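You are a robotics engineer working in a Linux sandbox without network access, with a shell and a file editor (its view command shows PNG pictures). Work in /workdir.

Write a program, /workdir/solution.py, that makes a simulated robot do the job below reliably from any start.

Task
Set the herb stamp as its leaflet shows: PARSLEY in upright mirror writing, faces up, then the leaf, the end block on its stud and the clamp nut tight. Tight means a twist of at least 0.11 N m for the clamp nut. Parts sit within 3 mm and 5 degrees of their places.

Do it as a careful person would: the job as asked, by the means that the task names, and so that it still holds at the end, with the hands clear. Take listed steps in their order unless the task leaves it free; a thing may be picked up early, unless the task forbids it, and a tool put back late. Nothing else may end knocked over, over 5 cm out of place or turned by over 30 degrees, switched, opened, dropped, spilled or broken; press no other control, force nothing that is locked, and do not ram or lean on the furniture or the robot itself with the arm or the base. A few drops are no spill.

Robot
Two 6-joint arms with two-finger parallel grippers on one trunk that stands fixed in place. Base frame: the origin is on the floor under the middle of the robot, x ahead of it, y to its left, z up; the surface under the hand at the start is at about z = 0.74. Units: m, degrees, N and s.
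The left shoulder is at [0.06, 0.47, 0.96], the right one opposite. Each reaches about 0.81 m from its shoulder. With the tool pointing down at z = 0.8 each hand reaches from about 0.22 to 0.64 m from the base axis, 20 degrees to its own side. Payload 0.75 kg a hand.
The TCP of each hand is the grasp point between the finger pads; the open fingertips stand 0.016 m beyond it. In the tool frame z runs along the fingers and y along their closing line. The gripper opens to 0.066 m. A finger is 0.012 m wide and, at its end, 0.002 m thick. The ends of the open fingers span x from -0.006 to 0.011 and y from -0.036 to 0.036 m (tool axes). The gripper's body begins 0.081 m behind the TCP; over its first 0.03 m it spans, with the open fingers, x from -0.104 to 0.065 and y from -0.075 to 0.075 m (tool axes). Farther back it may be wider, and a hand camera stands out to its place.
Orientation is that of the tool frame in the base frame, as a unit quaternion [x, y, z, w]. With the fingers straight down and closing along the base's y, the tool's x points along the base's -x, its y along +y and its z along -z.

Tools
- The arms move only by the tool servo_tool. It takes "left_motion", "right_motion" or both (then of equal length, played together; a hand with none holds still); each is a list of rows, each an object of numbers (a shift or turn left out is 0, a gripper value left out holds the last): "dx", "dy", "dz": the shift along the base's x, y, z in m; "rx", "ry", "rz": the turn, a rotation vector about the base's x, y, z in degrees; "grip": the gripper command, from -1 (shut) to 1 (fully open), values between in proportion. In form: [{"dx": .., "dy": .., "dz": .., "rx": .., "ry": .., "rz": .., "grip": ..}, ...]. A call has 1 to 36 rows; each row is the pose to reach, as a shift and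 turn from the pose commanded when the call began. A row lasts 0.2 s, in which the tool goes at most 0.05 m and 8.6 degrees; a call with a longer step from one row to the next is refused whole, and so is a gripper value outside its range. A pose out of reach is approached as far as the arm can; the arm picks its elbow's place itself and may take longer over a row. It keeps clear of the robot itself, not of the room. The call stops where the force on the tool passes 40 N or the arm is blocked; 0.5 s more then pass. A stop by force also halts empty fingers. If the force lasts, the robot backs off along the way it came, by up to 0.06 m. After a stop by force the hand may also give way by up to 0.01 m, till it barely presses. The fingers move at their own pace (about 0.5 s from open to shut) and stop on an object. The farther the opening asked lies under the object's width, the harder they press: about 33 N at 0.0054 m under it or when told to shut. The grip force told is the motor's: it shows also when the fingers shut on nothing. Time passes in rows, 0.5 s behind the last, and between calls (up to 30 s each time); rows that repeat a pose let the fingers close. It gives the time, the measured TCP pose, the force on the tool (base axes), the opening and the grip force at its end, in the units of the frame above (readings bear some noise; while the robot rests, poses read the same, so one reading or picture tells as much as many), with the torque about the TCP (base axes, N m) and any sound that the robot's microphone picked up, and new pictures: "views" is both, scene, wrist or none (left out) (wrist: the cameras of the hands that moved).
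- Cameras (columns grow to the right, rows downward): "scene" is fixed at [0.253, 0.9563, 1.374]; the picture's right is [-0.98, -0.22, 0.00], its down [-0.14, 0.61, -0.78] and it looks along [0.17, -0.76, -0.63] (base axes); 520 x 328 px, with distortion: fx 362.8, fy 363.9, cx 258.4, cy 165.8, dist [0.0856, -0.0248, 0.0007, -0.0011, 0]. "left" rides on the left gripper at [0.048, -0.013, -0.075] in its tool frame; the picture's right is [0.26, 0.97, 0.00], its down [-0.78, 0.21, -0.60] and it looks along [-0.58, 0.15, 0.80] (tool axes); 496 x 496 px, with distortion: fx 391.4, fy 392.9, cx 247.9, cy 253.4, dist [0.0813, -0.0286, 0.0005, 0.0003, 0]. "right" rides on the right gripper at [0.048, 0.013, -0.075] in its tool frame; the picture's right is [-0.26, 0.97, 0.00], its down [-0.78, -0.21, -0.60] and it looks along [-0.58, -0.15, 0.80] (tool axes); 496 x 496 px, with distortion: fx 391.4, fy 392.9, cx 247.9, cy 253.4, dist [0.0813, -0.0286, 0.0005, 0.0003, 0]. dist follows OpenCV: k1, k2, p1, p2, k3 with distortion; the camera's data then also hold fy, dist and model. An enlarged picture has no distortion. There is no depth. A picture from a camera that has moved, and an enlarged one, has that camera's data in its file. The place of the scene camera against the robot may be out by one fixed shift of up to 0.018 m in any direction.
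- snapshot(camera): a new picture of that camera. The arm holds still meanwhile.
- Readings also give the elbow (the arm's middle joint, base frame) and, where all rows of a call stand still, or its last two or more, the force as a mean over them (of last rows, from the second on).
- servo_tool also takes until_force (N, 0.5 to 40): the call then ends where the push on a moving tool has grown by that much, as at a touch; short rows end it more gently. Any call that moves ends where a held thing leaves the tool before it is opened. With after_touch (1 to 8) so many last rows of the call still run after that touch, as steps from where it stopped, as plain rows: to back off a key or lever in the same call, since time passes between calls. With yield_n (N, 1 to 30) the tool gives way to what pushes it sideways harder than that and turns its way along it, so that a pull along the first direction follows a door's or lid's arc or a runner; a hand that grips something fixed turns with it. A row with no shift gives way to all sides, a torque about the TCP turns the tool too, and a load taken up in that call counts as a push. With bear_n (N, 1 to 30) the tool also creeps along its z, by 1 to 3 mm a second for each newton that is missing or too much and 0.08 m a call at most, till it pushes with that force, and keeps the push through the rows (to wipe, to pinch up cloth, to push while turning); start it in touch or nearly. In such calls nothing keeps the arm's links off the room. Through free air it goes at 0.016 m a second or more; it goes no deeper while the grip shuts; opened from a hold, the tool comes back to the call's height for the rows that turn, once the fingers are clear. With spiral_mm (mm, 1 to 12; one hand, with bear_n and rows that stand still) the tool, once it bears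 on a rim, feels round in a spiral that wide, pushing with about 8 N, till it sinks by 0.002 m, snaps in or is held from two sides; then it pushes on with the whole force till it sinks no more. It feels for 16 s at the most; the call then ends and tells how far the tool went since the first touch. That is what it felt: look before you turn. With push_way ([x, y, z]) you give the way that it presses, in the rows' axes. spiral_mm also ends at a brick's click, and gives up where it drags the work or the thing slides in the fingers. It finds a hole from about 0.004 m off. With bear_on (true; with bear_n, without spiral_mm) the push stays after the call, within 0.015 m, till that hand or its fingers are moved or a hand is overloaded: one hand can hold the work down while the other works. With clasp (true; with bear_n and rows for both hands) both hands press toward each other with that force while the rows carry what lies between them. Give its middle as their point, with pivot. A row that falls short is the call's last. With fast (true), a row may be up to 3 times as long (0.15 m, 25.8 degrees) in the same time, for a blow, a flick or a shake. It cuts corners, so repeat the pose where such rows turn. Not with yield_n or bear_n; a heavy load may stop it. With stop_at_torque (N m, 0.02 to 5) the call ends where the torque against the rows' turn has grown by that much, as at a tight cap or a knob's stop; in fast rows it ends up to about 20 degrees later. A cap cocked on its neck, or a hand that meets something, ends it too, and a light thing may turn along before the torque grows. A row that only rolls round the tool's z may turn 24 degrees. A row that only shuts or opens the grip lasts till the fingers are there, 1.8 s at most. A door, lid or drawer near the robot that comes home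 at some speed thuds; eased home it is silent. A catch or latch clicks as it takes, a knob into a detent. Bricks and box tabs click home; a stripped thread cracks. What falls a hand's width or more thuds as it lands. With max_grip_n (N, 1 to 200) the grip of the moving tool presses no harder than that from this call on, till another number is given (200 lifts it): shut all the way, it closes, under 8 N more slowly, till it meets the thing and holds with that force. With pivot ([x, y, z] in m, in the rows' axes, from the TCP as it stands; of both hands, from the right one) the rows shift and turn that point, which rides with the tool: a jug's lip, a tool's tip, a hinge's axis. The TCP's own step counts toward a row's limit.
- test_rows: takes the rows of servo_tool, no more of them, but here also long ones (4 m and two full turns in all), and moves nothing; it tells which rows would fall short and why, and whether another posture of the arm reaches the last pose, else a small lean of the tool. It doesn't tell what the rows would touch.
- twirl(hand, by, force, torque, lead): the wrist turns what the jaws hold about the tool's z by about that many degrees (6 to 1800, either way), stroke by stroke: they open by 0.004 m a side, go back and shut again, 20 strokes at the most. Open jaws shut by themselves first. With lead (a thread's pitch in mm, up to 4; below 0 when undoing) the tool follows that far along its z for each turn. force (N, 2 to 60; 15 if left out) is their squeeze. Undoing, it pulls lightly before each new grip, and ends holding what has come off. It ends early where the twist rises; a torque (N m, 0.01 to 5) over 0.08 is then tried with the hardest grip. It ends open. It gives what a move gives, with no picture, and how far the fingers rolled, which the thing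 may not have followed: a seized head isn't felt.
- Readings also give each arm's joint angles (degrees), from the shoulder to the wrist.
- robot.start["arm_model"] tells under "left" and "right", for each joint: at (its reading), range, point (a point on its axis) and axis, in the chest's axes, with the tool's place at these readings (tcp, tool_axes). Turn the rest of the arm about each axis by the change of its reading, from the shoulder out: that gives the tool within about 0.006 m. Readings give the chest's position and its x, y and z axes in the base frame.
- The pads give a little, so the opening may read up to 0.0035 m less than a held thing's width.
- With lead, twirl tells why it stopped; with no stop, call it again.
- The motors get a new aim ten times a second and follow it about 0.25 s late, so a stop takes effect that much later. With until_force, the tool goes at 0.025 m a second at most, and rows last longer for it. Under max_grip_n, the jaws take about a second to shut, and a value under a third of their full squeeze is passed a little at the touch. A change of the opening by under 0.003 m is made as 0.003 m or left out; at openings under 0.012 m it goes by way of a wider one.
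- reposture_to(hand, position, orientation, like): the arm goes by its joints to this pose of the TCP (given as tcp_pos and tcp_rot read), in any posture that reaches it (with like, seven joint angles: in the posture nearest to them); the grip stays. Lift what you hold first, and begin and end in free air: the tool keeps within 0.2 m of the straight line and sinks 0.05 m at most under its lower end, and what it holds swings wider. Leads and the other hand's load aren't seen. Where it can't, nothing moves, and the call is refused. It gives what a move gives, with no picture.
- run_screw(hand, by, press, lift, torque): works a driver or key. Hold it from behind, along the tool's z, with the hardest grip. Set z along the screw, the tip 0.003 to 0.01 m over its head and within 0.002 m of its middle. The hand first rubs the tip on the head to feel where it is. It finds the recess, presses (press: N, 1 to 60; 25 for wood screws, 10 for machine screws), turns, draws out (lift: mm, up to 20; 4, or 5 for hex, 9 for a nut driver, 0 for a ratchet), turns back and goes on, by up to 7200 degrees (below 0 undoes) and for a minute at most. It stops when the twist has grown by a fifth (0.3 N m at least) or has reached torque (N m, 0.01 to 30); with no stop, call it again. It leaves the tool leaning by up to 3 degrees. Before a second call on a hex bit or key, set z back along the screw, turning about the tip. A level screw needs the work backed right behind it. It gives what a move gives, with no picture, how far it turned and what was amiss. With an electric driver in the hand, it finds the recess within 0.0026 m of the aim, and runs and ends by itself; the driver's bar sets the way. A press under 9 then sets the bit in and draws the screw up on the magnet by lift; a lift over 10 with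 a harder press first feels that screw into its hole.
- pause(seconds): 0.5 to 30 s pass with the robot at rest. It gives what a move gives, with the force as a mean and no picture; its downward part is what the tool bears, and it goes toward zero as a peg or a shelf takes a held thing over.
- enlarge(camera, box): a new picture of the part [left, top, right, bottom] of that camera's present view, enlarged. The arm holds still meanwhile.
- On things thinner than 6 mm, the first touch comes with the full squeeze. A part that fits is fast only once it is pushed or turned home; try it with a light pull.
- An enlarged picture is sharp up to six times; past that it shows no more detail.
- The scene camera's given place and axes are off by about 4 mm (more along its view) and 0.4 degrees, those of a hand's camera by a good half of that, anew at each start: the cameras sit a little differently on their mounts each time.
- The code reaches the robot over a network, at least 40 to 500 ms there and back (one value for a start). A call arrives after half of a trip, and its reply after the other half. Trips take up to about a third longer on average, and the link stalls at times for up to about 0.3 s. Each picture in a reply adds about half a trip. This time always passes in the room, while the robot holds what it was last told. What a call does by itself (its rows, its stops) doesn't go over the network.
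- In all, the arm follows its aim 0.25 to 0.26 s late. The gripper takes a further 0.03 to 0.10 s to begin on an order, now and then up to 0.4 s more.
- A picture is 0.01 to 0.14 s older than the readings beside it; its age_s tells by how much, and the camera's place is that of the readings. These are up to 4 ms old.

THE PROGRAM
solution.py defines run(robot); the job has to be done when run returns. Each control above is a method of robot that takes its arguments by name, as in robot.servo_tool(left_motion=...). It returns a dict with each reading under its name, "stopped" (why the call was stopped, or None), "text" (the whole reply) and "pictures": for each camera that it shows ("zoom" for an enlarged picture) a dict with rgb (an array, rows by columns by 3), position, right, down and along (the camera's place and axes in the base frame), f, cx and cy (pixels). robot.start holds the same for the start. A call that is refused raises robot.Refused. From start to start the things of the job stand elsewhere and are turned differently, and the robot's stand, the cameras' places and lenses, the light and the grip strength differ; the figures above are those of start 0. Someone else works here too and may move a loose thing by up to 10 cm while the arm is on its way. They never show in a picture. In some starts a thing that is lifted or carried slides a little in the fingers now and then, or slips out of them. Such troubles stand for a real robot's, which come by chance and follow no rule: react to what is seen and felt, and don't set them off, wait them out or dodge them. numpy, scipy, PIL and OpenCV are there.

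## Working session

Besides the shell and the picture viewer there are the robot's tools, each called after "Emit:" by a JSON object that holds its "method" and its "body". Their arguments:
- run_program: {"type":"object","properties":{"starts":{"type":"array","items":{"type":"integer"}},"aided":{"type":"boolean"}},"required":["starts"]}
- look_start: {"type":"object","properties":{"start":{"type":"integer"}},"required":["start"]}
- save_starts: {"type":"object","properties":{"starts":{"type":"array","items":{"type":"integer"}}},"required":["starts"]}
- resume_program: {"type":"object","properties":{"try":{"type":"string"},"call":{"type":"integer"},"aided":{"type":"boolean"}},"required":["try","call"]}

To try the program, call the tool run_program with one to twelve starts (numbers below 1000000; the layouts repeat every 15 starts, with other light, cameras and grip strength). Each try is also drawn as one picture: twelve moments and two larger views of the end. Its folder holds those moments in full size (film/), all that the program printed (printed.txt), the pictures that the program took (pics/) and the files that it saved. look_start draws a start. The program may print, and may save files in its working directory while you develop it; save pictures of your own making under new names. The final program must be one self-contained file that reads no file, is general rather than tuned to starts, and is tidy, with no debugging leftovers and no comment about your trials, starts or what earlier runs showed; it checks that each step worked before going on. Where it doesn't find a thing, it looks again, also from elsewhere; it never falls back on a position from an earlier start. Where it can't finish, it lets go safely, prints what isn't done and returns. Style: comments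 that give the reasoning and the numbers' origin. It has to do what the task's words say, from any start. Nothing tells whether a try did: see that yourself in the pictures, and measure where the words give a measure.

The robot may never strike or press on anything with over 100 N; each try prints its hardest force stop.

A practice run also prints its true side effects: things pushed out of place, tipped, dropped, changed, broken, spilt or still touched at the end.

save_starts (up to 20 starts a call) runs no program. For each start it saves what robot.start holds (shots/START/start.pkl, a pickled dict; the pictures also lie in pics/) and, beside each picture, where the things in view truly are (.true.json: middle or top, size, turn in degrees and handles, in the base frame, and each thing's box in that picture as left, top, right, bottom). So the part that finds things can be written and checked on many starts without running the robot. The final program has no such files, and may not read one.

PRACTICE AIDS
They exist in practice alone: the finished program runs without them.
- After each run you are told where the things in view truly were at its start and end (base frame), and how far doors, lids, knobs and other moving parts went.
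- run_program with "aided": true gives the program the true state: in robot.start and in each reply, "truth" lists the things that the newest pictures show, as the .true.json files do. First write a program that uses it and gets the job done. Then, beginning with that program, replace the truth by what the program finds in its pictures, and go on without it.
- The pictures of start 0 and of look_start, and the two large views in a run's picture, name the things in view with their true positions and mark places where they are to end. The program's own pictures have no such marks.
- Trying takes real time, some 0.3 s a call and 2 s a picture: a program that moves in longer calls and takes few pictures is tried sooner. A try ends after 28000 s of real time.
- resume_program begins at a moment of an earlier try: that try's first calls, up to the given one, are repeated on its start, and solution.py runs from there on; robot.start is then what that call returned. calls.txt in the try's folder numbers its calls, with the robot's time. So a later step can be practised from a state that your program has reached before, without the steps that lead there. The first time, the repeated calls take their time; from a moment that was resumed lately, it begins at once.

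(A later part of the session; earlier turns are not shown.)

```bash
cd /workdir; cat src/80_plan*; cat dev/dd.py dev/dd2.py
```

```text
# ---------------------------------------------------------------------------------------------
# Planning: how to take a thing, and where to bring it. Costs are rough, in millimetres of way.
# ---------------------------------------------------------------------------------------------

# With the fingers straight down, an arm works well between these distances from its shoulder.
NEAR, FAR = 280.0, 560.0
# By test_rows, the robot keeps the gripper out of its stand, a beam that reaches to this x and z.
# The hand is free to turn any way from FRONT on.
STAND, FRONT = np.array([176.0, 845.0]), 265.0
# Leant farther than this, the gripper's body meets the table before the fingers do.
LEANS = (-46, 58)
# The middle of the table in front of the robot, a radius that takes in what the arms reach well,
# and one that takes in all that they can reach.
MIDDLE, MOST, WHOLE = np.array([520.0, 90.0, TABLE]), 610.0, 820.0
# The point between the pads that goes over a thing's middle. It lies toward the pads' far edge,
# so that they don't stand out beyond a block, on the side where its neighbour will be.
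PAD = np.array([0.5, 0.0, 10.0])
# The gripper's underside, from the task and the scene camera: its rail and its motor housing,
# and the camera, whose middle is 13 mm to one side.
BODY = np.array([*itertools.product((-30, 30), range(-75, 76, 15), (-81,)),
                 *itertools.product(range(-112, -59, 13), (-25, -12, 0, 12, 25), (-88,))], float)
CAMERA = np.array([*itertools.product((32, 48, 65), (-13, 0, 13), (-76, -90))], float)
FINGER = np.array([tip + length * back for length in (0, 8, 16, 28, 45, 70)
                   for tip, back in ((TIP_FAR, BACK_FAR * (1, 4, 1)), (TIP_OUTER, BACK_NEAR))])


def leaning(position, yaw, lean):
    """The tool leant about its closing line; above 0 the fingers point where the camera looks."""
    return tool(position, yaw, turn(EZ * yaw) @ (0, -lean, 0))


def beyond_reach(hand, xy, margin=0.0):
    """How far the points lie outside the ring in which the hand works well."""
    out = np.linalg.norm(xy - hand.shoulder[:2], axis=-1)
    return (np.maximum(out - FAR + margin, 0) + np.maximum(NEAR + margin - out, 0)
            + np.maximum(FRONT + margin - xy[..., 0], 0))


def awkwardness(hand, xy, yaw, margin=0.0):
    """How far a holder that lies so is from where the hand can fill it."""
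    along = np.stack([np.cos(np.radians(yaw)), np.sin(np.radians(yaw))], -1)
    total = 0
    for x in (HOLDER.stud_x, 0, HOLDER.channel_x1):
        out = xy + x * along - hand.shoulder[:2]
        roll = np.abs(wrap(yaw - np.degrees(np.arctan2(out[..., 1], out[..., 0]))))
        total = np.maximum(total, beyond_reach(hand, xy + x * along, margin)
                           + 3 * np.maximum(roll - JOINT_HIGH[5] + 12 + margin / 2, 0))
    return total


class Grasp:
    """A way to take a thing. The closing line is level, and skew to the faces by some degrees,
    by which the thing turns as the fingers shut. It may be shifted along the thing, or fall
    short of its middle. The fingertips stay above the ground."""

    def __init__(self, thing, ground, hand, face, skew, lean, along, short):
        yaw, self.width = face
        self.hand, self.skew, self.lean, self.along = hand, skew, lean, along
        self.opening = min(self.width + 18 + 0.3 * abs(skew), FULL_OPENING)
        heights = thing.box()[:, 2]
        # A tall thing is taken by its upper 18 mm, a low one as deep as the table allows.
        depth = max(heights.max() - 18, heights.min() + (5.0 if thing.shape is END_BLOCK else 2.5), ground + 3)
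        poses = []
        for T in (leaning((0, 0, 0), yaw + skew, lean), leaning((0, 0, 0), yaw, lean)):
            T[:2, 3] = (thing.middle + along * thing.pose[:3, 0] - apply(T, PAD + short * EZ))[:2]
            T[2, 3] = depth - apply(T, [TIP_FAR, TIP_NEAR])[:, 2].min()
            poses.append(T)
        self.approach, self.hold = inverse(thing.pose) @ poses[0], inverse(poses[1]) @ thing.pose
        self.cost = 1.5 * abs(lean) + 3.0 * abs(skew) + 15 * short

    def pose(self, thing):
        return thing.pose @ self.approach


class Planner:
    def __init__(self, bench, hands):
        self.bench, self.hands = bench, hands
        # Spots that seemed free and were not, and the tool's poses in grasps that failed.
        self.taken, self.failed = [], []

    @staticmethod
    def lookouts(near, radius, height, hands):
        """A few hands and poses at that height, whose views cover the table round a point."""
        cells = Grid((220, -740), (800, 900), 0.05).points(TABLE + 15).reshape(-1, 3)
        cells = cells[np.linalg.norm((cells - near)[:, :2], axis=1) < radius]
        cells = cells[np.min([np.linalg.norm((cells - hand.shoulder)[:, :2], axis=1) for hand in hands], 0) < 745]
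        choices, covers = [], []
        for hand in hands:
            clear = cv2.erode(hand.clear_of_fingers(FULL_OPENING), disc(25), borderValue=0)
            for bearing, out, roll, lean in itertools.product(range(-90, 91, 10), range(240, 600, 50),
                                                              range(-50, 51, 25), (-20, -5, 10)):
                T = leaning(hand.shoulder * (1, 1, 0) + turn(EZ * bearing) @ (out, 0, height), bearing + roll, lean)
                if 240 < T[0, 3] < 600 and flat_distance(T[:3, 3], near) < radius + 250 and hand.spare(T) > 3:
                    view = View(None, hand.f, hand.centre, T @ hand.mount, clear)
                    far = np.linalg.norm(cells - view.eye, axis=1)
                    choices.append((hand, T))
                    covers.append(view.shows(cells) & (far < 430) & (view.eye[2] - cells[:, 2] > 0.7 * far))
        covers, chosen = np.array(covers), []
        while choices and covers.sum(1).max() >= 8:
            best = covers.sum(1).argmax()
            chosen.append(choices[best])
            covers = covers & ~covers[best]
        # The right hand goes first, and each works from the middle toward its own side.
        return sorted(chosen, key=lambda pair: (pair[0].shoulder[1], pair[1][1, 3] * pair[0].shoulder[1]))

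    def obstacles(self, *but):
        """How high the table is built over: with a margin of 2 mm, and with one of 12 mm."""
        heights = self.bench.floor.heights(self.bench.known(*but))
        return [cv2.dilate((heights > 0) * (TABLE + heights + above), disc(cells))
                for cells, above in ((1, 3), (6, 9))]

    def strain(self, hand, poses, opening, heights):
        """The cost of tight joints and of a gripper close to things; infinite if impossible."""
        spare = hand.spare(poses[0])
        if spare < 1.5 or (spare := min(hand.spare(T) for T in poses)) < 1.5:
            return np.inf
        body, fingers = (np.vstack([apply(T, part) for T in poses]) for part in (
            np.vstack([BODY, CAMERA + hand.mount[1, 3] * EY]), np.vstack(on_both_fingers(FINGER, opening))))
        as_read = hand.forward(hand.backward(poses[0]) - hand.offsets) @ inverse(poses[0])
        whole = apply(as_read, np.vstack([body, body - 50 * poses[0][:3, 2], fingers]))
        if body[:, 2].min() < TABLE + 8 or (whole[:, ::2] < STAND + 5).all(1).any():
            return np.inf
        # The camera guides the fingers, but the body goes blind, so it needs the wider margin.
        grazed, hit, near = (np.maximum(sample(built, Floor.grid.cells(points)) - points[:, 2], 0) for points, built in
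                             ((fingers, heights[0]), (body, heights[0]), (body, heights[1])))
        failures = sum(np.linalg.norm(T[:3, 3] - poses[0][:3, 3]) < 15 and
                       angle_between(T[:3, :3] @ (1, 0, 1), poses[0][:3, :3] @ (1, 0, 1)) < 12 for T in self.failed)
        return (8 * max(12 - spare, 0) + 40 * max(6 - spare, 0) + 15 * grazed.max() + 0.3 * grazed.sum()
                + 100 * hit.max() + 15 * near.max() + 100 * failures ** 3)

    def grasps(self, thing, hands, faces, skews=(0,), leans=(0,), alongs=(0,), shorts=(0,), heights=None):
        """The possible grasps, cheapest first. faces are pairs of the camera's yaw and the width."""
        heights, found = heights or self.obstacles(thing), []
        hands = [hand for hand in hands if flat_distance(hand.shoulder, thing.middle) < 770 + max(alongs)]
        ground = self.bench.holder.box()[:, 2].max() if self.bench.at_holder(thing, -6) else -np.inf
        for choices in itertools.product(hands, faces, skews, leans, alongs, shorts):
            grasp = Grasp(thing, ground, *choices)
            T = grasp.pose(thing)
            grasp.cost += self.strain(grasp.hand, [T, backed(T, 20), backed(T, 50), shift(z=LIFT) @ T],
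                                      grasp.opening, heights)
            found.append(grasp)
        return sorted((grasp for grasp in found if grasp.cost < np.inf), key=lambda grasp: grasp.cost)

    @staticmethod
    def faces(thing, axes):
        """The yaws at which the fingers close along one of these axes of the thing."""
        if thing.shape is NUT:
            return [(yaw, 2 * NUT.radius) for yaw in range(0, 360, 15)]
        size = thing.shape.high - thing.shape.low
        return [(heading(thing.pose[:3, k]) + side, size[k]) for k in axes for side in (-90, 90)
                if abs(thing.pose[2, k]) < 0.5]

    def setting_grasp(self, thing, hand, heights=None):
        """The grasp in which a part can be set: straight down, the camera toward the P's end.
        None if it is better to shift the part first."""
        faces = self.faces(thing, [1])[:None if thing.shape is NUT else 1] * int(thing.plumb)
        return next((grasp for grasp in self.grasps(thing, [hand], faces, heights=heights) if grasp.cost < 150), None)

    def spots(self, thing, setter, keep_off):
        """Places on the table where the thing may be put down for the setter, and their costs."""
        cells = Floor.grid.xy[::8, ::8].reshape(-1, 2)
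        room = self.bench.floor.room(self.bench.known(thing))[::8, ::8].ravel()
        for point in (*keep_off, *self.taken, *(T[:2, 3] for T in self.failed)):
            room = np.minimum(room, np.linalg.norm(cells - point, axis=1) - HOLDER.half_width)
        room = room - np.linalg.norm((thing.shape.high - thing.shape.low)[:2]) / 2
        # The table is known to be there only between the things that lie on it.
        span = [other.middle[1] for other in self.bench.known(*self.bench.thumb_nuts)]
        good = (room > 10) & (cells[:, 0] > FRONT) & (cells[:, 1] > min(span) - 60) & (cells[:, 1] < max(span) - 20)
        cost = (6 * beyond_reach(setter, cells, 15) + 4 * np.maximum(35 - room, 0)
                + 0.3 * np.linalg.norm(cells - thing.middle[:2], axis=1))
        return cells[good], cost[good]

    @staticmethod
    def rightings(thing, grasp):
        """Turns about the closing line that stand the thing up, and their costs. The last few
        degrees can be left out: a block tips over only from 31 degrees on."""
        if thing.upright:
            return [(0, 0)]
        # A thing on its face takes two quarter turns; one that is held by its ends can't be turned up.
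        up = turn(EY * -grasp.lean) @ grasp.hold[:3, 2]
        needed = () if abs(up[1]) > 0.7 else (-90, 90) if abs(up[2]) > 0.7 else (heading((-up[2], -up[0])),)
        return [(angle - np.sign(angle) * short, 4 * short) for angle in needed for short in (0, 6, 12)]

    def can_stand_up(self, thing, heights):
        """Whether there is room round a lying thing for the steep lean that this takes."""
        return any(LEANS[0] < grasp.lean + angle < LEANS[1] and grasp.cost < 250
                   for grasp in self.grasps(thing, self.hands, self.faces(thing, (0, 1)), leans=(-35, 45), heights=heights)
                   for angle, _ in self.rightings(thing, grasp))

    def ferrying(self, thing, setter, keep_off=(), held=None):
        """The grasp and the tool's last pose that best bring a thing upright to the setter, or
        else lay it so that it can be stood up next. held is a grasp that it is in already."""
        skews = (0,) if thing.shape is NUT else (0, -9, 9, -18, 18)
        # At the very end of the arm's reach, a thing is taken with the fingertips, by whichever faces.
        grasps = [held] if held else (
            self.grasps(thing, self.hands, self.faces(thing, (0, 1)), skews, range(-45, 56, 5))
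            or self.grasps(thing, self.hands, self.faces(thing, (0, 1, 2)), range(-30, 31, 5), range(42, 58, 3),
                           shorts=(0, 3, 6)))
        spots = self.spots(thing, setter, keep_off)
        for turns in (self.rightings, lambda *_: [(0, 0)]):
            ways = [(grasp.cost + extra + 30 * (grasp.hand is not setter), grasp, grasp.lean + angle)
                    for grasp in grasps for angle, extra in turns(thing, grasp)
                    if LEANS[0] < grasp.lean + angle < LEANS[1]]
            best = (np.inf, None, None)
            for way in sorted(ways, key=lambda way: way[0])[:24]:
                best = self.placing(thing, setter, *way, *spots, best)
            if best[1]:
                break
        return best[1:]

    def placing(self, thing, setter, base, grasp, lean, cells, costs, best):
        """Improves on the best (cost, grasp, last pose) by putting the thing down at that lean."""
        hand, heights, moved = grasp.hand, self.obstacles(thing), Thing(thing.shape)
        start = shift(z=LIFT) @ grasp.pose(thing)
        within = np.linalg.norm(cells - hand.shoulder[:2], axis=1) < 590 + HAND * np.sin(np.radians(abs(lean)))
        # All of the best spots are tried, and ever fewer of the worse ones.
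        order = np.flatnonzero(within)[np.argsort(costs[within])]
        ranks = np.unique(np.geomspace(1, len(order) + 1, 90, endpoint=False).astype(int))[:len(order)]
        for k, yaw in itertools.product(order[ranks - 1], range(0, 360, 20)):
            cost = base + costs[k] + 0.1 * abs(wrap(yaw - yaw_of(start)))
            if cost >= best[0]:
                continue
            end = standing_at(thing.shape, leaning((0, 0, 0), yaw, lean) @ grasp.hold, cells[k])
            T, bearing = end @ inverse(grasp.hold), setter.bearing(cells[k])
            if end[2, 2] < 0.7:
                # A lying block is easiest to stand up when its face is toward the shoulder.
                cost += abs(wrap(heading(-end[:3, 2]) - bearing))
            cost += self.strain(hand, [T, backed(T, 25), backed(T, HOVER), shift(z=LIFT) @ T], grasp.opening, heights)
            if cost < best[0] and end[2, 2] > 0.7 and thing.shape is not NUT:
                moved.pose = frame(turn(EZ * heading(end[:3, 0])), (*cells[k], TABLE))
                setting = self.setting_grasp(moved, setter, heights)
                cost += 2 * setting.cost if setting else 400
            elif cost < best[0] and end[2, 2] < 0.7:
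                moved.pose = end
                cost += 0 if self.can_stand_up(moved, heights) else 400
            if cost < best[0] and hand.passable(start, shift(z=LIFT) @ T):
                best = (cost, grasp, T)
        return best

    def dragging(self, setter):
        """The best grasp and path to bring the holder toward where the setter can fill it, and
        the parts that lie in the way."""
        holder = self.bench.holder
        xy, yaw = holder.pose[:2, 3], heading(holder.pose[:3, 0])
        steps = np.arange(-320, 321, 16.0)
        moves = np.array(list(itertools.product(steps, steps, range(-60, 61, 12))))
        # A move has to bring the holder all the way, or else a good deal closer.
        left = awkwardness(setter, xy + moves[:, :2], yaw + moves[:, 2], 15)
        cost = np.linalg.norm(moves * (1, 1, 1.5), axis=1) + 10 * left + 200 * (left > 10)
        cost[left > max(awkwardness(setter, xy, yaw) - 30, 10)] = np.inf
        moves, cost = moves[np.argsort(cost)[:4000]], np.sort(cost)[:4000]
        # Points along the holder's middle line, for each move and each stage of it.
        stages = np.r_[xy, yaw] + moves[:, None] * np.linspace(0, 1, 13)[:, None]
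        along = np.stack([np.cos(np.radians(stages[..., 2])), np.sin(np.radians(stages[..., 2]))], -1)
        swept = stages[:, :, None, :2] + np.linspace(-90, 90, 10)[:, None] * along[:, :, None]
        loose = [part for part in self.bench.parts if part.pose is not None and not part.in_place]
        room = self.bench.floor.room(self.bench.known(holder, *self.bench.parts))
        lack = np.maximum(HOLDER.half_width + 8 - sample(room, Floor.grid.cells(swept)), 0)
        cost = cost + 60 * (lack.max((1, 2)) - lack[0, 0].max()) + 10 * lack[:, -1].max(1)
        blocking = []
        for part in loose:
            gaps = np.linalg.norm(swept[..., None, :] - np.vstack([part.box()[::2, :2], part.middle[:2]]), axis=-1).min((2, 3))
            blocking.append(gaps.min(1) < np.minimum(HOLDER.half_width + 10, gaps[:, 0] - 1))
            cost = cost + 160 * blocking[-1]
        grasps = self.grasps(holder, self.hands, self.faces(holder, [1]), (0,), range(-20, 51, 10),
                             (-55, -25, 0, 30, 60, 88))
        heights, best = self.obstacles(holder, *self.bench.parts), (np.inf, None, None, None)
        for k in np.argsort(cost)[:1500]:
            path = [frame(turn(EZ * stage[2]), (*stage[:2], holder.pose[2, 3])) for stage in stages[k]]
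            sideways = abs(unit(moves[k, :2]) @ holder.pose[:2, 1]) + abs(moves[k, 2]) / 60
            for grasp in grasps[:40]:
                # Taken far from its middle and pulled sideways, the holder prises the fingers open.
                total = cost[k] + grasp.cost + (0.2 + 1.5 * sideways) * abs(grasp.along)
                if total < best[0] and grasp.hand.spare(path[-1] @ inverse(grasp.hold)) > 1.5:
                    tools = [pose @ inverse(grasp.hold) for pose in path[::3]]
                    total += self.strain(grasp.hand, tools + [backed(tools[-1], 55)], grasp.width, heights)
                    if total < best[0] and grasp.hand.passable(*tools):
                        best = (total, grasp, path, [part for part, blocks in zip(loose, blocking) if blocks[k]])
        return best


def standing_at(shape, pose, xy, level=TABLE):
    """The pose, shifted so that the shape's middle is over xy and its lowest corner at that level."""
    low = apply(pose, corners(shape.low, shape.high))[:, 2].min()
    return shift(*(xy - middle_of(shape, pose)[:2]), level - low) @ pose
from ctx import *
import time
D.update(out=open(os.devnull,'w'),dir='/workdir/tmp/re%d'%os.getpid()); os.makedirs(D['dir']+'/fits',exist_ok=True); D['rec']=type('R',(),dict(log=[0],truth={}))()
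import ctx
ctx.track=ctx._track
def files(pat='05'): return sorted(glob.glob('/workdir/runs/%s*/drop*.pkl'%pat))
def unpack(p):
    return View(p[0].astype(np.float32)*p[1],p[2],p[3],p[4],p[5].astype(np.float32))
_reader=FaceReader()
ctx.FaceReader=lambda:_reader
def sample_of(f):
    d=pickle.load(open(f,'rb')); b=Bench()
    for x in [*b.blocks.values(),b.holder,b.end_block,b.nut]:
        x.pose,x.lost,x.in_place,_=d['things'][x.name]
    for p in d['thumbs']: b.note_thumb_nut(p)
    b.floor=Floor.__new__(Floor); b.floor.bare=d['bare']
    th=next(x for x in b.parts if x.name==d['name']); th.lost=True
    d['sets']=[[unpack(p) for p in s] for s in d['sets']]; d['near']=[unpack(p) for p in d['near']]
    d['at']=apply(inverse(b.holder.pose),d['c']); d['tag']=f.split('start')[1].replace('/drop','.')[:-4]
    d['on']=abs(d['at'][0])<118 and abs(d['at'][1])<33
    return d,b,th
def crop(v,c,r=35,n=200):
    pt=v.patch(c,r,n/2/r); return cv2.resize(np.clip(pt.rgb[::-1,::-1,::-1],0,255).astype(np.uint8),(n,n))
def sheet(ims,cols):
    ims=ims+[ims[0]*0]*(-len(ims)%cols)
    cv2.imwrite('/workdir/tmp/m.png',np.vstack([np.hstack(ims[k:k+cols]) for k in range(0,len(ims),cols)]))
from dd import *
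k,n=int(sys.argv[1]),int(sys.argv[2])
for f in files()[k::n]:
    d,b,th=sample_of(f); t0=time.time()
    if sys.argv[3:]==['on'] and not d['on']: continue
    views,postures,res=[],(STANDING,FALLEN),'none'
    near=th.middle
    for r,s in zip((130,200),d['sets']):
        views+=s
        if b.find(th,views,near,r,postures): res='r%d'%r; break
        postures=(STANDING,FALLEN,LEANING)
    out='%-7s %-9s %s %-16s t%-3d %-5s'%(d['tag'],d['name'],'ON' if d['on'] else '  ',d['at'].round().astype(int),d['true']['tilt'],res)
    if res!='none':
        e=th.middle-d['c']; out+=' e%3.0f,%3.0f t%-3.0f'%(np.linalg.norm(e[:2]),e[2],angle_between(th.pose[:3,2],EZ))
        pose,model=th.pose,th.model
        if np.linalg.norm(e[:2])<30:
          for v in d['near']:
            th.pose,th.model=pose,model
            if b.follow(v,th,12): e=th.middle-d['c']; out+=' | %2.0f,%3.0f t%-3.0f'%(np.linalg.norm(e[:2]),e[2],angle_between(th.pose[:3,2],EZ))
            else: out+=' | lost'
    say(out,' %.0fs'%(time.time()-t0),flush=True)
```

```bash
cd /workdir; cat dev/tumble.py; cat dev/exp_drop.py; cat dev/ctx.py; cat dev/ed.py
```

```text
from dd import *
STUFFS["pale"]=lambda rg, gb, light: ramp(rg + gb + 1.7 * bleached(light), 0.12, 0.3) * ramp(gb - rg, 0.45, 0.28)

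class Tumbler:
    """Finds a block that is turned any way, by what several views show of the same place."""
    scale, half = 0.8, 17

    def __init__(self):
        arc = np.radians(np.arange(0, 90, 11.25))
        ups = [np.roll((np.cos(a), np.sin(a), 0), k) for k in range(3) for a in arc]
        self.turns = np.array([turn(EZ * yaw) @ turn(swing(up, EZ)) for up in ups for yaw in range(0, 360, 10)])
        size = np.array([*Block.high[:2], Block.body / 2])
        rows = []
        for k, si, sj in itertools.product(range(3), (-1, 1), (-1, 1)):
            along, ni, nj = np.roll(np.eye(3), -k, 0) * [[1], [si], [sj]]
            rows += [(size * (ni + nj) + t * along, along, ni, nj) for t in np.arange(1.5 - size[k], size[k] - 1, 1.6)]
        self.edges = np.einsum("tij,pkj->ktpi", self.turns, np.array(rows))
        self.core = np.einsum("tij,pj->tpi", self.turns, size * np.array(list(itertools.product((-0.7, 0, 0.7), repeat=3))))
        self.depth = np.abs(self.turns[:, 2]) @ size

    def templates(self, axes):
        at, along, ni, nj = self.edges @ axes
        faces = (ni[..., 2] < -0.1).astype(int) + (nj[..., 2] < -0.1)
        weight = np.choose(faces, (0, 1.0, 0.5)) * np.linalg.norm(along[..., :2], axis=2)
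        weight /= weight.sum(1, keepdims=True)
        twice = 2 * np.arctan2(along[..., 1], along[..., 0])
        side = 2 * self.half + 1
        def scatter(points, values):
            column, row = np.moveaxis(np.round(points[..., :2] * self.scale).astype(int) + self.half, -1, 0)
            cells = (np.arange(len(points))[:, None] * side + row) * side + column
            return np.bincount(cells.ravel(), np.broadcast_to(values, cells.shape).ravel(), len(points) * side ** 2).reshape(len(points), -1)
        return np.hstack([scatter(at, -weight * np.cos(twice)), scatter(at, -weight * np.sin(twice)),
                          scatter(self.core @ axes, 1 / 27)]).astype(np.float32)

    def scores(self, view, middles):
        point = middles.mean(0)
        patch = view.patch(point, 55, 2 * self.scale)
        maps = np.dstack([blur(edge_field(patch.rgb), 1.6), 0.6 * (blur(patch.map("pale"), 1.5) - 1)]) * patch.clear[..., None]
        windows = np.lib.stride_tricks.sliding_window_view(maps[::2, ::2].astype(np.float32), (2 * self.half + 1,) * 2, (0, 1))
        cells = np.round(patch.project(middles) / 2).astype(int) - self.half
        low, high = cells.min(0) - 1, cells.max(0) + 2
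        windows = windows[low[1]:high[1], low[0]:high[0]]
        scores = windows.reshape(-1, windows[0, 0].size) @ self.templates(patch.pose[:3, :3]).T
        scores = scipy.ndimage.maximum_filter(scores.reshape(*windows.shape[:2], -1), (3, 3, 1))
        return scores[cells[:, 1] - low[1], cells[:, 0] - low[0]]

    def guesses(self, views, near, radius, taken):
        grid = around(near, radius, 0.5)
        middles = np.concatenate([grid.points(z).reshape(-1, 3) for z in TABLE + np.arange(7, 52, 3)])
        middles = middles[(np.linalg.norm((middles - near)[:, :2], axis=1) < radius) & (middles[:, 0] > STAND[0] + 10)]
        for point in taken:
            middles = middles[np.linalg.norm(middles - point, axis=1) > 13]
        votes = voters = 0
        shown = []
        for view in views:
            uv, size = view.project(middles), view.scale_at(near)
            shown.append(sample(cv2.erode(view.clear, disc(int(8 * size)), borderValue=0), uv) > 0.99)
            votes = votes + shown[-1] * sample(blur(view.map("pale"), 4 * size), uv)
        shown = np.array(shown)
        keep = votes > 0.72 * np.maximum(shown.sum(0), 0.9)
        middles, shown = middles[keep], shown[:, keep]
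        found = []
        tiles = middles[:, :2] // 24 @ (1000, 1)
        self.count = 0
        for tile in np.unique(tiles):
            inside = tiles == tile
            if inside.sum() < 10: continue
            total = sum(shows[inside, None] * self.scores(view, middles[inside]) for view, shows in zip(views, shown) if shows[inside].any())
            self.count += sum(shows[inside].any() for shows in shown)
            total = total / (shown[:, inside].sum(0)[:, None] + 0.5)
            total[middles[inside, 2:] - self.depth < TABLE - 4] = 0
            for _ in range(2):
                m, t = np.unravel_index(total.argmax(), total.shape)
                found.append((total[m, t], frame(self.turns[t], middles[inside][m]) @ shift(z=-Block.body / 2)))
                total[:, (np.abs(np.einsum("tij,ij->tj", self.turns, self.turns[t])) > 0.94).all(1)] = 0
        return sorted(found, key=lambda pair: -pair[0])
import scipy.ndimage
def agreed(b, thing, views, pose):
    """The pose on which the views agree, and the share of its edges that they show."""
    for slack in (6, 3):
        probe = Thing(BARE_BLOCK); probe.pose = pose
        screens = [s for s in b.screens(probe) if s[0] is not thing.shape]
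        middle = middle_of(BARE_BLOCK, pose)
        fits = [fit_shape(close_up(v, BARE_BLOCK, pose), BARE_BLOCK, pose, (3, 3, 3, slack, slack, slack), reach=5.0, screens=screens) for v in views if v.shows(middle[None]).all()]
        w = np.array([f.seen * f.support ** 3 + 1e-6 for f in fits])
        R = Rotation.from_matrix([f.pose[:3, :3] for f in fits]).mean(w).as_matrix()
        pose = frame(R, np.average([f.pose[:3, 3] for f in fits], 0, w))
    return pose, fits
if __name__=='__main__':
    T=Tumbler(); k,n=int(sys.argv[1]),int(sys.argv[2]); res={}
    for f in files()[k::n]:
        d,b,th=sample_of(f); t0=time.time()
        if not isinstance(th.shape,Block) or sys.argv[3:]==['on'] and not d['on']: continue
        views=d['sets'][0]+d['sets'][1]
        taken=[o.middle for o in b.known(th,b.holder) if not o.lost]
        G=T.guesses(views,th.middle,215,taken); t1=time.time()
        out=[]
        for s,pose in G[:8]:
            p,fits=agreed(b,th,views,pose)
            sup=sum(f.support*f.seen for f in fits)/(sum(f.seen for f in fits)+0.2)
            out.append((s,sup,len(fits),np.linalg.norm(middle_of(BARE_BLOCK,p)-d['c']),p))
        res[d['tag']]=out
        tr=[o for o in out if o[3]<9]; fa=[o for o in out if o[3]>=22]
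        fm=lambda o:'s%.2f sup%.2f n%d e%.0f t%.0f'%(*o[:4],angle_between(o[4][:3,2],EZ))
        say('%-6s %s t%-3d'%(d['tag'],'ON' if d['on'] else '  ',d['true']['tilt']),fm(max(tr,key=lambda o:o[1])) if tr else 'NONE','|| best false',fm(max(fa,key=lambda o:o[1])) if fa else '-','| %d %.0fs %.0fs'%(T.count,t1-t0,time.time()-t1),flush=True)
    pickle.dump(res,open('/workdir/tmp/tum%d.pkl'%k,'wb'))

# ---- experiment: drops over the holder, with views for the finder ----
_step = Job.step
def _pack(v): return (np.clip(v.rgb / v.hand.gains, 0, 255).round().astype(np.uint8), v.hand.gains, v.f, v.centre, v.pose, (v.clear > 0.5))
def _tr(thing):
    for n, t in _D['rec'].truth.items():
        if n in (thing.name, 'stamp ' + thing.name, thing.name + ' block', 'letter %s block' % thing.name.lower()): return t
def _exp(self):
    b = self.bench
    rng = _D.setdefault('rng', np.random.default_rng(int(abs(1e4 * self.hands[0].robot.start['left_tcp_pos'][0] + 1e6 * self.hands[0].robot.start['right_tcp_pos'][1]))))
    N = _D.setdefault('N', int(rng.integers(1, 4)))
    if not b.parts[N - 1].in_place or not self.checked: return _step(self)
    hand, k = self.setter, 0
    for part in b.parts[N:]:
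        try:
            self.recover()
            if part.lost: continue
            grasp = self.planner.setting_grasp(part, hand)
            if grasp is None and part.upright:
                self.ferry(part); grasp = self.planner.setting_grasp(part, hand)
            if grasp is None: continue
            self.take(part, grasp)
            place = b.holder.pose @ frame(turn(EZ * rng.uniform(-35, 35) * rng.integers(2)) @ turn(EX * rng.choice([0, 9])), (rng.uniform(-95, 95), rng.normal(0, 9), 20))
            self.travel(hand, hand.raised(place @ inverse(hand.hold)))
            hand.grip(hand.opening + 5); part.pose = hand.pose @ hand.hold; hand.held = None; hand.grip(40)
            sets = [[_pack(h.develop(s)) for h, s in self.look_over(part.middle, r, z)] for r, z in ((130, HIGH - 25), (200, HIGH))]
            hand.robot.snapshot(camera='scene')
            t = _tr(part); th = _tr(b.holder); off = b.holder.middle * (1, 1, 0) - np.array(th['centre']) * (1000, 1000, 0)
            c = np.array(t['centre']) * 1000 + off; near = []
            if c[2] > 700:
                for lean in (0, -25, 40):
                    for _ in range(12):
                        T = backed(leaning(c, rng.uniform(0, 360), lean), 62 + abs(lean) * 0.3)
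                        if hand.spare(T) > 5 and T[0, 3] > 290:
                            try: self.travel(hand, T, 42); near.append(_pack(hand.look())); break
                            except Trouble: pass
            things = {x.name: (x.pose, x.lost, x.in_place, _tr(x)) for x in [*b.blocks.values(), b.holder, b.end_block, b.nut]}
            pickle.dump(dict(name=part.name, true=t, c=c, sets=sets, near=near, things=things, thumbs=[x.pose for x in b.thumb_nuts], bare=b.floor.bare), open('drop%d.pkl' % k, 'wb')); k += 1
            at = apply(inverse(b.holder.pose), c)
            print('D', part.name, at.round().astype(int).tolist(), 't%d' % t['tilt'])
            part.pose = shift(*c - part.middle) @ part.pose
        except Trouble as e: _say('PRINT', 'skip', str(e))
    self.twists = [0.0]
    return False
Job.step = _exp
"""helpers: replay a run up to a call, keeping the job and all views"""
import glob,sys,pickle,os,io,contextlib
sys.path.insert(0,'/workdir/dev')
exec(compile(''.join(open(f).read() for f in sorted(glob.glob('/workdir/src/[0-9]*.py')))+open('/workdir/dev/trailer.py').read(),'/workdir/solution.py','exec'))
from mont import mont
from builtins import print as say
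def load(run): return pickle.load(open(glob.glob('/workdir/runs/%s*'%run)[0]+'/log.pkl','rb'))
class Fake:
    Refused=RuntimeError
    def __init__(s,start): s.start=start
def shots_of(L,hands):
    out={}
    for i,(n,k,r) in enumerate(L):
        for h in hands:
            if n=='servo_tool' and h.side in r.get('pictures',{}):
                h.read(r); rgb=r['pictures'][h.side]['rgb'].astype(np.float32)
                out[i]=(h,(np.clip(cv2.remap(rgb,*h.straighten,cv2.INTER_CUBIC),0,255),h.joints,h.opening))
    return out
def prepared(run):
    """job with calibrated hands, and a function for the view of each call"""
    L=load(run); _D.update(out=open(os.devnull,'w'),dir='/workdir/tmp/re'); _D['rec']=type('R',(),dict(log=[0],truth={}))()
    job=Job(Fake(L[0][2])); S=shots_of(L,job.hands); f='/workdir/tmp/cal_%s.pkl'%run
    first=[i for i in S if S[i][0].forward(S[i][1][1])[2,3]>940]; first=[i for k,i in enumerate(first) if i==sorted(S)[k]]
    if os.path.exists(f):
        for h,v in zip(job.hands,pickle.load(open(f,'rb'))): h.mount,h.gains,h.offsets=v
    else:
        for h in job.hands: h.calibrate_camera([S[i][1] for i in first if S[i][0] is h])
        job.calibrate([S[i] for i in first]); pickle.dump([(h.mount,h.gains,h.offsets) for h in job.hands],open(f,'wb'))
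    return job,L,first,lambda i:S[i][0].develop(S[i][1])
def truth_at(L,i):
    T={}
    for n,k,r in L[:i+1]:
        for t in r.get('truth') or []: T[t['name']]=t
    return T
def drawn(view,fit,tag='',screens=()):
    _overlay(view,fit,screens,'x'); im=cv2.imread(_D['dir']+'/fits/x.jpg'); cv2.putText(im,tag,(4,50),0,0.9,(0,255,255),2); return im
fmt=_fmt; D=_D
import os; os.chdir('/workdir')
import glob
def P(n): return glob.glob('/workdir/src/%s*.py'%n)[0]
def sub(n,a,b,count=1):
    s=open(P(n)).read(); assert a in s,(n,a); open(P(n),'w').write(s.replace(a,b,count))
def cut(n,a,b,new=''):
    s=open(P(n)).read(); i=s.index(a); j=s.index(b,i+1) if b else len(s); open(P(n),'w').write(s[:i]+new+s[j:])
```

```bash
cd /workdir; sed -n 262,280p src/45_find*; echo -------; sed -n 1,112p src/70_bench*
```

```text
        points, _, normal = edges_in_picture(patch, pose, edges)
        twice = np.c_[normal[:, 0] ** 2 - normal[:, 1] ** 2, 2 * normal.prod(1)]
        field = blur(edge_field(patch.rgb) * patch.clear[..., None], 1.5)
        across = turn(swing(view.pose[:3, 2], middle - view.eye)) @ view.pose[:3, :2]
        shifts = around((0, 0), radius, 1.6).xy.reshape(-1, 2) @ across.T
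        scores = (sample(field, patch.project(points + shifts[:, None])) * twice).sum((1, 2))
        for _ in range(3):
            best = shifts[scores.argmax()]
            scores[np.linalg.norm(shifts - best, axis=1) < 2.5] = -np.inf
            starts.append(shift(*best) @ pose)
    fits = [fit_shape(patch, shape, start, slack, pose, screens=screens) for start in starts]
    return max(fits, key=lambda fit: (fit.borne_out, fit.support * min(fit.seen, 0.5 + 0.2 * fit.seen)))
-------


# ---------------------------------------------------------------------------------------------
# What lies where on the table
# ---------------------------------------------------------------------------------------------

# A thing is looked for face up, on another of its sides, or propped against something.
STANDING, FALLEN, LEANING = range(3)


class Thing:
    """A thing and where it was last seen. level is the height that it stands on, and its doubt."""

    def __init__(self, shape, level=(TABLE, 0.5)):
        self.shape, self.name, self.level, self.pose = shape, shape.name, level, None
        # Its pose in the finished stamp, in the holder's axes, and how far it has stayed short of that.
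        self.corners, self.seat, self.short = corners(shape.low, shape.high), None, 0.0
        # A fallen block's glyph can't be read, so it is followed as a bare block.
        self.model, self.lost, self.in_place = shape, True, False

    def seen_at(self, fit):
        self.model, self.lost, pose = fit.shape, False, fit.pose
        if isinstance(fit.shape, Nut):
            pose = frame(turn(swing(EZ, pose[:3, 2])), pose[:3, 3])
        self.pose = settled(fit.shape, pose)

    @property
    def upright(self):
        return self.pose[2, 2] > 0.9

    @property
    def plumb(self):
        return self.pose[2, 2] > 0.99

    @property
    def middle(self):
        return middle_of(self.shape, self.pose)

    def box(self, margin=0.0):
        return apply(self.pose, corners(self.shape.low - margin, self.shape.high + margin))


class Floor:
    """Where the table is bare but for the known things: it is grey and has no sharp edges."""
    grid = Grid((200, -620), (880, 740), 0.5)

    def __init__(self, views, things):
        votes, voters = 0, 1e-6
        for view in views:
            hidden = np.zeros(self.grid.xy.shape[:2], np.float32)
            for thing in things:
                if view.shows(thing.box()).any():
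                    paint(hidden, self.grid.cells(view.on_level(view.project(thing.box(7)), TABLE)), 1)
            light = view.map("light")
            marked = np.abs(blur(light, 1.0) - blur(light, 3.0)) > 0.035
            marked |= np.abs(view.map("r-g")) + np.abs(view.map("g-b")) > 0.3
            marked = cv2.dilate((marked * cv2.erode(view.clear, disc(8))).astype(np.float32), disc(4))
            bare = (self.grid.lay(view, marked, TABLE) < 0.2) | (hidden > 0)
            weight = cv2.erode(shown_on(view, self.grid, TABLE), disc(4)) * (1 - 0.99 * hidden)
            votes, voters = votes + weight * bare, voters + weight
        # Smooth patches within a thing's outline are cut off from the table by that outline.
        bare = cv2.morphologyEx((votes / voters > 0.4).astype(np.uint8), cv2.MORPH_OPEN, disc(3))
        self.bare = np.zeros_like(bare)
        self.bare[tuple(max(blobs(bare), key=len).T[::-1])] = 1
        # Specks are streaks in the table's surface, or shadows.
        for pixels in blobs(1 - self.bare):
            if len(pixels) < 450 * self.grid.scale ** 2:
                self.bare[tuple(pixels.T[::-1])] = 1

    def heights(self, things):
        """How high each cell is built over. The board is the highest of the unnamed low things."""
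        heights = (1 - self.bare.astype(np.float32)) * 14
        for thing in sorted(things, key=lambda thing: thing.box()[:, 2].max()):
            paint(heights, self.grid.cells(thing.box()), thing.box()[:, 2].max() - TABLE)
        return heights

    def room(self, things):
        """How far each cell is from anything on the table."""
        free = (self.heights(things) == 0).astype(np.uint8)
        return cv2.distanceTransform(free, cv2.DIST_L2, 5) / self.grid.scale


def tilted(shape, pose, tilt):
    middle = middle_of(shape, pose)
    return frame(turn(tilt), middle) @ shift(*-middle) @ pose


def settled(shape, pose):
    """The pose, set level about its middle if the thing rests on a face, as it mostly does."""
    axis = np.argmax(np.abs(pose[2, :3]))
    tilt = swing(pose[:3, axis] * np.sign(pose[2, axis]), EZ)
    return pose if np.linalg.norm(tilt) > 10 and shape is not HOLDER else tilted(shape, pose, tilt)


def ring_round(view, shape, pose):
    """Points of the picture that lie about 4 mm outside the shape's outline."""
    box = view.project(apply(pose, corners(shape.low - 4, shape.high + 4)))
    hull = cv2.convexHull(box.astype(np.float32))[:, 0]
    return np.vstack([hull + share * (np.roll(hull, 1, 0) - hull) for share in (0, 0.25, 0.5, 0.75)])


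def colour_merit(view, shape, pose):
    """Whether the shape covers the right stuff. A fallen block must also have no glyph on top,
    and stand out from what it lies on, as the letter board's pockets are of its size and colour."""
    box = apply(pose, corners(shape.low + 3, shape.high - 3))
    shares = np.array(list(itertools.product((0.05, 1), repeat=4)))
    top = view.project(shares @ box[np.argsort(box[:, 2])[4:]] / shares.sum(1, keepdims=True) + 3 * EZ)
    stuff = view.map(shape.stuff)
    merit = ramp(sample(stuff, np.vstack([top, view.project(box)])).mean(), 0.15, 0.4)
    if shape is not BARE_BLOCK:
        return merit
    ring = ring_round(view, shape, pose)
```

```bash
cd /workdir; cat dev/trailer.py; cat build.py; cat tmp/dd0.txt tmp/dd1.txt
```

```text
# ===== development harness (not part of the final program) =====
import os, pickle, sys, time, traceback, functools
RESUME = None
DROP = 0
import warnings; warnings.filterwarnings("ignore", "Gimbal")
class _Rec:
    def __init__(s, robot, replay=()):
        s.r, s.replay, s.log, s.truth = robot, list(replay), [], {}
        s.Refused = getattr(robot, 'Refused', RuntimeError)
        s.start = s.take('start', {}, s.replay.pop(0)[2] if s.replay else robot.start)
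    def take(s, name, kw, r):
        s.log.append((name, kw, r)); s.time = r.get('time_s') or getattr(s, 'time', 0)
        for t in r.get('truth') or []: s.truth[t['name']] = t
        if r.get('stopped'): _say('STOP', r['stopped'][:110])
        return {k: v for k, v in r.items() if k != 'truth'}
    def __getattr__(s, name):
        def f(**kw):
            if s.replay:
                n, k, r = s.replay.pop(0)
                assert n == name, (n, name)
            elif s.r is None: raise SystemExit('end of log')
            else: r = getattr(s.r, name)(**kw)
            return s.take(name, kw, r)
        return f
_D = dict(depth=0, rec=None, out=None, dir='.')
def _fmt(x):
    if isinstance(x, Thing): return x.name
    if isinstance(x, Hand): return x.side
    if isinstance(x, Grasp): return 'grasp(%s w%.0f lean%d skew%d along%d cost%.0f)' % (x.hand.side, x.width, x.lean, x.skew, x.along, x.cost)
    if isinstance(x, np.ndarray) and x.shape == (4, 4):
        if x[2, 2] < -0.3: return '[%.1f %.1f %.1f|y%.1f l%.1f]' % (*x[:3, 3], yaw_of(x), angle_between(x[:3, 2], -EZ))
        return '[%.1f %.1f %.1f|%.1f %.1f %.1f]' % (*x[:3, 3], *Rotation.from_matrix(x[:3, :3]).as_euler('xyz', degrees=True))
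    if isinstance(x, np.ndarray): return np.array2string(x, precision=1, suppress_small=True, threshold=12)
    if isinstance(x, float): return '%.2f' % x
    if isinstance(x, (list, tuple)): return '(' + ' '.join(map(_fmt, x)) + ')' if len(x) < 6 else '(%d)' % len(x)
    return type(x).__name__ if isinstance(x, View) else str(x)
def _say(*a):
    rec = _D['rec']
    _D['out'].write('%4d %s%s\n' % (len(rec.log) - 1 if rec else 0, ' ' * _D['depth'], ' '.join(map(_fmt, a)))); _D['out'].flush()
def _true(thing):
    for n, t in _D['rec'].truth.items():
        if n in (thing.name, 'stamp ' + thing.name, thing.name + ' block', 'letter %s block' % thing.name.lower()):
            return 'true %s y%.0f t%.0f' % (np.round(np.array(t['centre']) * 1000).astype(int), t['yaw'], t['tilt'])
    return ''
def _trace(cls, name, after=None, before=True):
    f = getattr(cls, name)
    @functools.wraps(f)
    def g(self, *a, **k):
        if before: _say(name, *a, *k.values())
        _D['depth'] += 1
        try:
            r = f(self, *a, **k)
            try:
                if after: after(self, r, *a, **k)
            except Exception as e: _say('HOOK', name, repr(e))
            return r
        finally: _D['depth'] -= 1
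    setattr(cls, name, g)
def _overlay(view, fit, screens, tag):
    p = close_up(view, fit.shape, fit.pose); z = 2
    im = cv2.resize(np.clip(p.rgb[..., ::-1], 0, 255).astype(np.uint8), None, fx=z, fy=z, interpolation=cv2.INTER_CUBIC)
    e, _ = seen_edges(p, fit.shape, fit.pose, max(fit.shape.step, 3 / p.scale_at(fit.pose[:3, 3])), screens)
    for uv, k in zip(p.project(apply(fit.pose, e[:, :3])), e[:, 9]):
        cv2.circle(im, tuple(np.round(((uv + 0.5) * z - 0.5) * 4).astype(int).tolist()), 4, [(0, 255, 0), (255, 0, 255), (255, 255, 0), (0, 255, 255), (255, 0, 0), (0, 128, 255), (0, 0, 255)][int(k)], -1, cv2.LINE_AA, 2)
    im = im[::-1, ::-1].copy(); cv2.putText(im, '%s %.2f' % (tag, fit.support), (4, 18), 0, 0.6, (0, 255, 0), 2)
    cv2.imwrite('%s/fits/%s.jpg' % (_D['dir'], tag), im)
_track, _run = track, run
def track(view, shape, pose, slack, radius, screens=()):
    fit = _track(view, shape, pose, slack, radius, screens); d = inverse(pose) @ fit.pose
    _say('track', shape.name, 'sup %.2f seen %.2f' % (fit.support, fit.seen), 'd', d, '->', fit.pose)
    _overlay(view, fit, screens, '%04d_%s' % (len(_D['rec'].log) - 1, str(shape.name).replace(' ', '')))
    return fit
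def print(*a, **k):
    _say('PRINT', ' '.join(map(str, a)))
    if not str(a[0]).startswith(('Trouble', 'Looking', 'The clamp')): __import__('builtins').print(*a, **k)
for _c in (Worker, Job):
    for _n in [n for n, f in vars(_c).items() if callable(f) and n[0] != '_' and n not in ('park', 'travel', 'hold_at', 'step', 'work', 'awkward', 'held_at', 'watch', 'watch_again', 'look_at_held', 'calibrate')]: _trace(_c, _n)
_trace(Worker, 'watch', lambda s, r, hand, thing, *a, **k: _say('seen', thing.name, thing.middle, 'y%.1f' % heading(thing.pose[:3, 0]), _true(thing)), False)
_trace(Worker, 'look_at_held', lambda s, r, hand, **k: _say('hold', inverse(frame(DOWN)) @ hand.hold, 'w%.1f' % hand.opening, 'at', hand.pose @ hand.hold, _true(hand.held)), False)
_trace(Job, 'held_at', lambda s, r: _say('rel', inverse(s.bench.holder.pose) @ s.setter.pose @ s.setter.hold), False)
_trace(Bench, 'sits', lambda s, r, view, part: _say('sits', part.name, bool(r)), False)
_trace(Worker, 'calibrate', lambda s, r, *a: [_say('offsets', h.side, h.offsets, np.sqrt(np.diag(getattr(h, 'offset_doubt', np.eye(6))))) for h in s.hands], False)
_trace(Worker, 'survey', lambda s, r, *a: [_say(t.name, 'None' if t.lost else t.middle, '' if t.lost else 'y%.0f up%.1f' % (heading(t.pose[:3, 0]), t.pose[2, 2]), _true(t)) for t in [s.bench.holder, *s.bench.parts]], False)
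_trace(Worker, 'seek', lambda s, r, t: _say('found', t.name, t.pose, _true(t)), False)
_F = lambda s: np.array(s.reply[s.side + '_wrist_force'])
_trace(Arm, 'move', lambda s, r, *T, **k: _say('move', s.side[0], T[-1], 'off', s.pose[:3, 3] - T[-1][:3, 3], 'F', _F(s), 'w%.1f' % s.opening), False)
_trace(Arm, 'roll', lambda s, r, to, **k: _say('roll', float(to), 'at %.1f' % s.joints[5], 'twist', float(s.twist), 'F', _F(s), 'w%.1f' % s.opening), False)
_trace(Arm, 'renew_command', lambda s, r: _say('renewed', s.side, s.pose, s.reply['time_s']), False)
_trace(Arm, 'grip', lambda s, r, o, **k: _say('grip', o, 'w%.1f f%.0f' % (s.opening, s.reply[s.side + '_grasp_force']), s.pose), False)
_send = Arm.send
def _dropping(self, poses, opening=None, views="none", **options):
    if DROP and self.held and self.held.shape is not HOLDER and len(poses) > 4 and not options and not _D.get('touching'):
        rng = _D.setdefault('rng', np.random.default_rng(int(abs(1e4 * self.robot.start['left_tcp_pos'][0] + 1e6 * self.robot.start['right_tcp_pos'][1]))))
        k = int(rng.integers(2, len(poses) - 1)); low = apply(self.forward(self.backward(poses[k]) + self.offsets) @ self.hold, self.held.corners)[:, 2].min()
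        b = _D['job'].bench; at = apply(inverse(b.holder.pose), (self.forward(self.backward(poses[k]) + self.offsets) @ self.hold)[:3, 3]); over = abs(at[0]) < 110 and abs(at[1]) < 30
        if rng.random() < DROP * (1 if over else 0.15) * (1.5 if self.held.shape in (NUT, END_BLOCK) else 1) and low > TABLE + (28 if over else 17) and _D.setdefault('drops', 0) < 2 + sum(p.in_place for p in b.parts):
            _D['drops'] += 1; w = self.opening
            _send(self, poses[:k]); _send(self, poses[k:k + 1] * 2, w + 5); _send(self, [self.command] * 4, 0)
            self.robot.snapshot(camera='scene'); self.read(self.robot.pause(seconds=0.5)); self.forget_command()
            _say('PRINT', 'DROP', self.held.name, 'from', self.pose @ self.hold, _true(self.held), 'holder', _true(_D['job'].bench.holder))
            return 'the held thing left the tool'
    return _send(self, poses, opening, views, **options)
Arm.send = _dropping
_move = Arm.move
def _moving(self, *a, **k):
    _D['touching'] = k.get('touching') or not a or a[0] is self.pose
    return _move(self, *a, **k)
Arm.move = _moving
_trace(Job, '__init__', lambda s, r, *a: _D.update(job=s), False)
def run(robot, replay=(), where='.'):
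    os.makedirs(where + '/fits', exist_ok=True); _D.update(out=open(where + '/trace.txt', 'w'), dir=where); t0 = time.time(); c0 = time.process_time()
    if RESUME: replay = pickle.load(open(RESUME[0] + '/log.pkl', 'rb'))[:RESUME[1] + 1]
    rec = _D['rec'] = _Rec(robot, replay)
    try: _run(rec)
    except Exception: _say(traceback.format_exc()); print('CRASH', traceback.format_exc().strip().split('\n')[-1][:150])
    finally:
        if robot is not None:
            rec.snapshot(camera='scene'); pickle.dump(rec.log, open('log.pkl', 'wb'))
        print('calls %d sim %.0f real %.0f cpu %.0f' % (len(rec.log), rec.time, time.time() - t0, time.process_time() - c0))
"""python build.py [dev [RUN CALL]] : writes solution.py from src/"""
import glob,sys
s=''.join(open(f).read() for f in sorted(glob.glob('/workdir/src/[0-9]*.py')))
if sys.argv[1:]:
    t=open('/workdir/dev/trailer.py').read()
    if sys.argv[2:]: t=t.replace('RESUME = None','RESUME = (%r, %d)'%(glob.glob('/workdir/runs/%s*'%sys.argv[2])[0],int(sys.argv[3])))
    s+=t.replace('DROP = 0','DROP = %s'%(sys.argv[1][4:] if sys.argv[1].startswith('drop') else 0))
compile(s,'solution.py','exec'); open('/workdir/solution.py','w').write(s); print(s.count('\n'),'lines')
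239.2  ON t58  NONE || best false s0.47 sup0.83 n3 e127 t89 | 182 24s 1s
239.4  ON t0   NONE || best false s0.39 sup0.80 n4 e67 t87 | 203 21s 1s
243.0  ON t90  s0.41 sup0.66 n3 e2 t92 || best false s0.42 sup0.74 n4 e145 t90 | 69 6s 1s
243.2  ON t90  s0.40 sup0.82 n5 e2 t88 || best false s0.39 sup0.81 n5 e129 t90 | 113 9s 1s
243.4  ON t90  s0.39 sup0.71 n5 e1 t89 || best false s0.43 sup0.79 n3 e144 t88 | 119 11s 1s
246.2  ON t63  s0.33 sup0.67 n5 e1 t64 || best false s0.34 sup0.72 n5 e61 t76 | 96 9s 1s
246.4  ON t54  s0.38 sup0.73 n5 e2 t55 || best false s0.37 sup0.87 n4 e48 t91 | 148 11s 1s
251.1  ON t90  s0.44 sup0.72 n5 e1 t88 || best false s0.40 sup0.73 n3 e205 t2 | 263 22s 1s
251.3  ON t60  s0.42 sup0.74 n5 e2 t61 || best false s0.43 sup0.82 n5 e53 t90 | 221 17s 1s
253.6  ON t104 s0.40 sup0.79 n5 e1 t77 || best false s0.42 sup0.78 n4 e154 t87 | 143 9s 1s
254.3  ON t0   s0.47 sup0.83 n5 e6 t4 || best false s0.45 sup0.80 n4 e89 t90 | 229 16s 1s
Traceback (most recent call last):
  File "/workdir/dev/tumble.py", line 96, in <module>
    G=T.guesses(views,th.middle,215,taken); t1=time.time()
  File "/workdir/dev/tumble.py", line 68, in guesses
    total = sum(shows[inside, None] * self.scores(view, middles[inside]) for view, shows in zip(views, shown) if shows[inside].any())
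  File "/workdir/dev/tumble.py", line 68, in <genexpr>
    total = sum(shows[inside, None] * self.scores(view, middles[inside]) for view, shows in zip(views, shown) if shows[inside].any())
                                      ~~~~~~~~~~~^^^^^^^^^^^^^^^^^^^^^^^
  File "/workdir/dev/tumble.py", line 43, in scores
    scores = windows.reshape(-1, windows[0, 0].size) @ self.templates(patch.pose[:3, :3]).T
                                 ~~~~~~~^^^^^^
IndexError: index 0 is out of bounds for axis 0 with size 0
```

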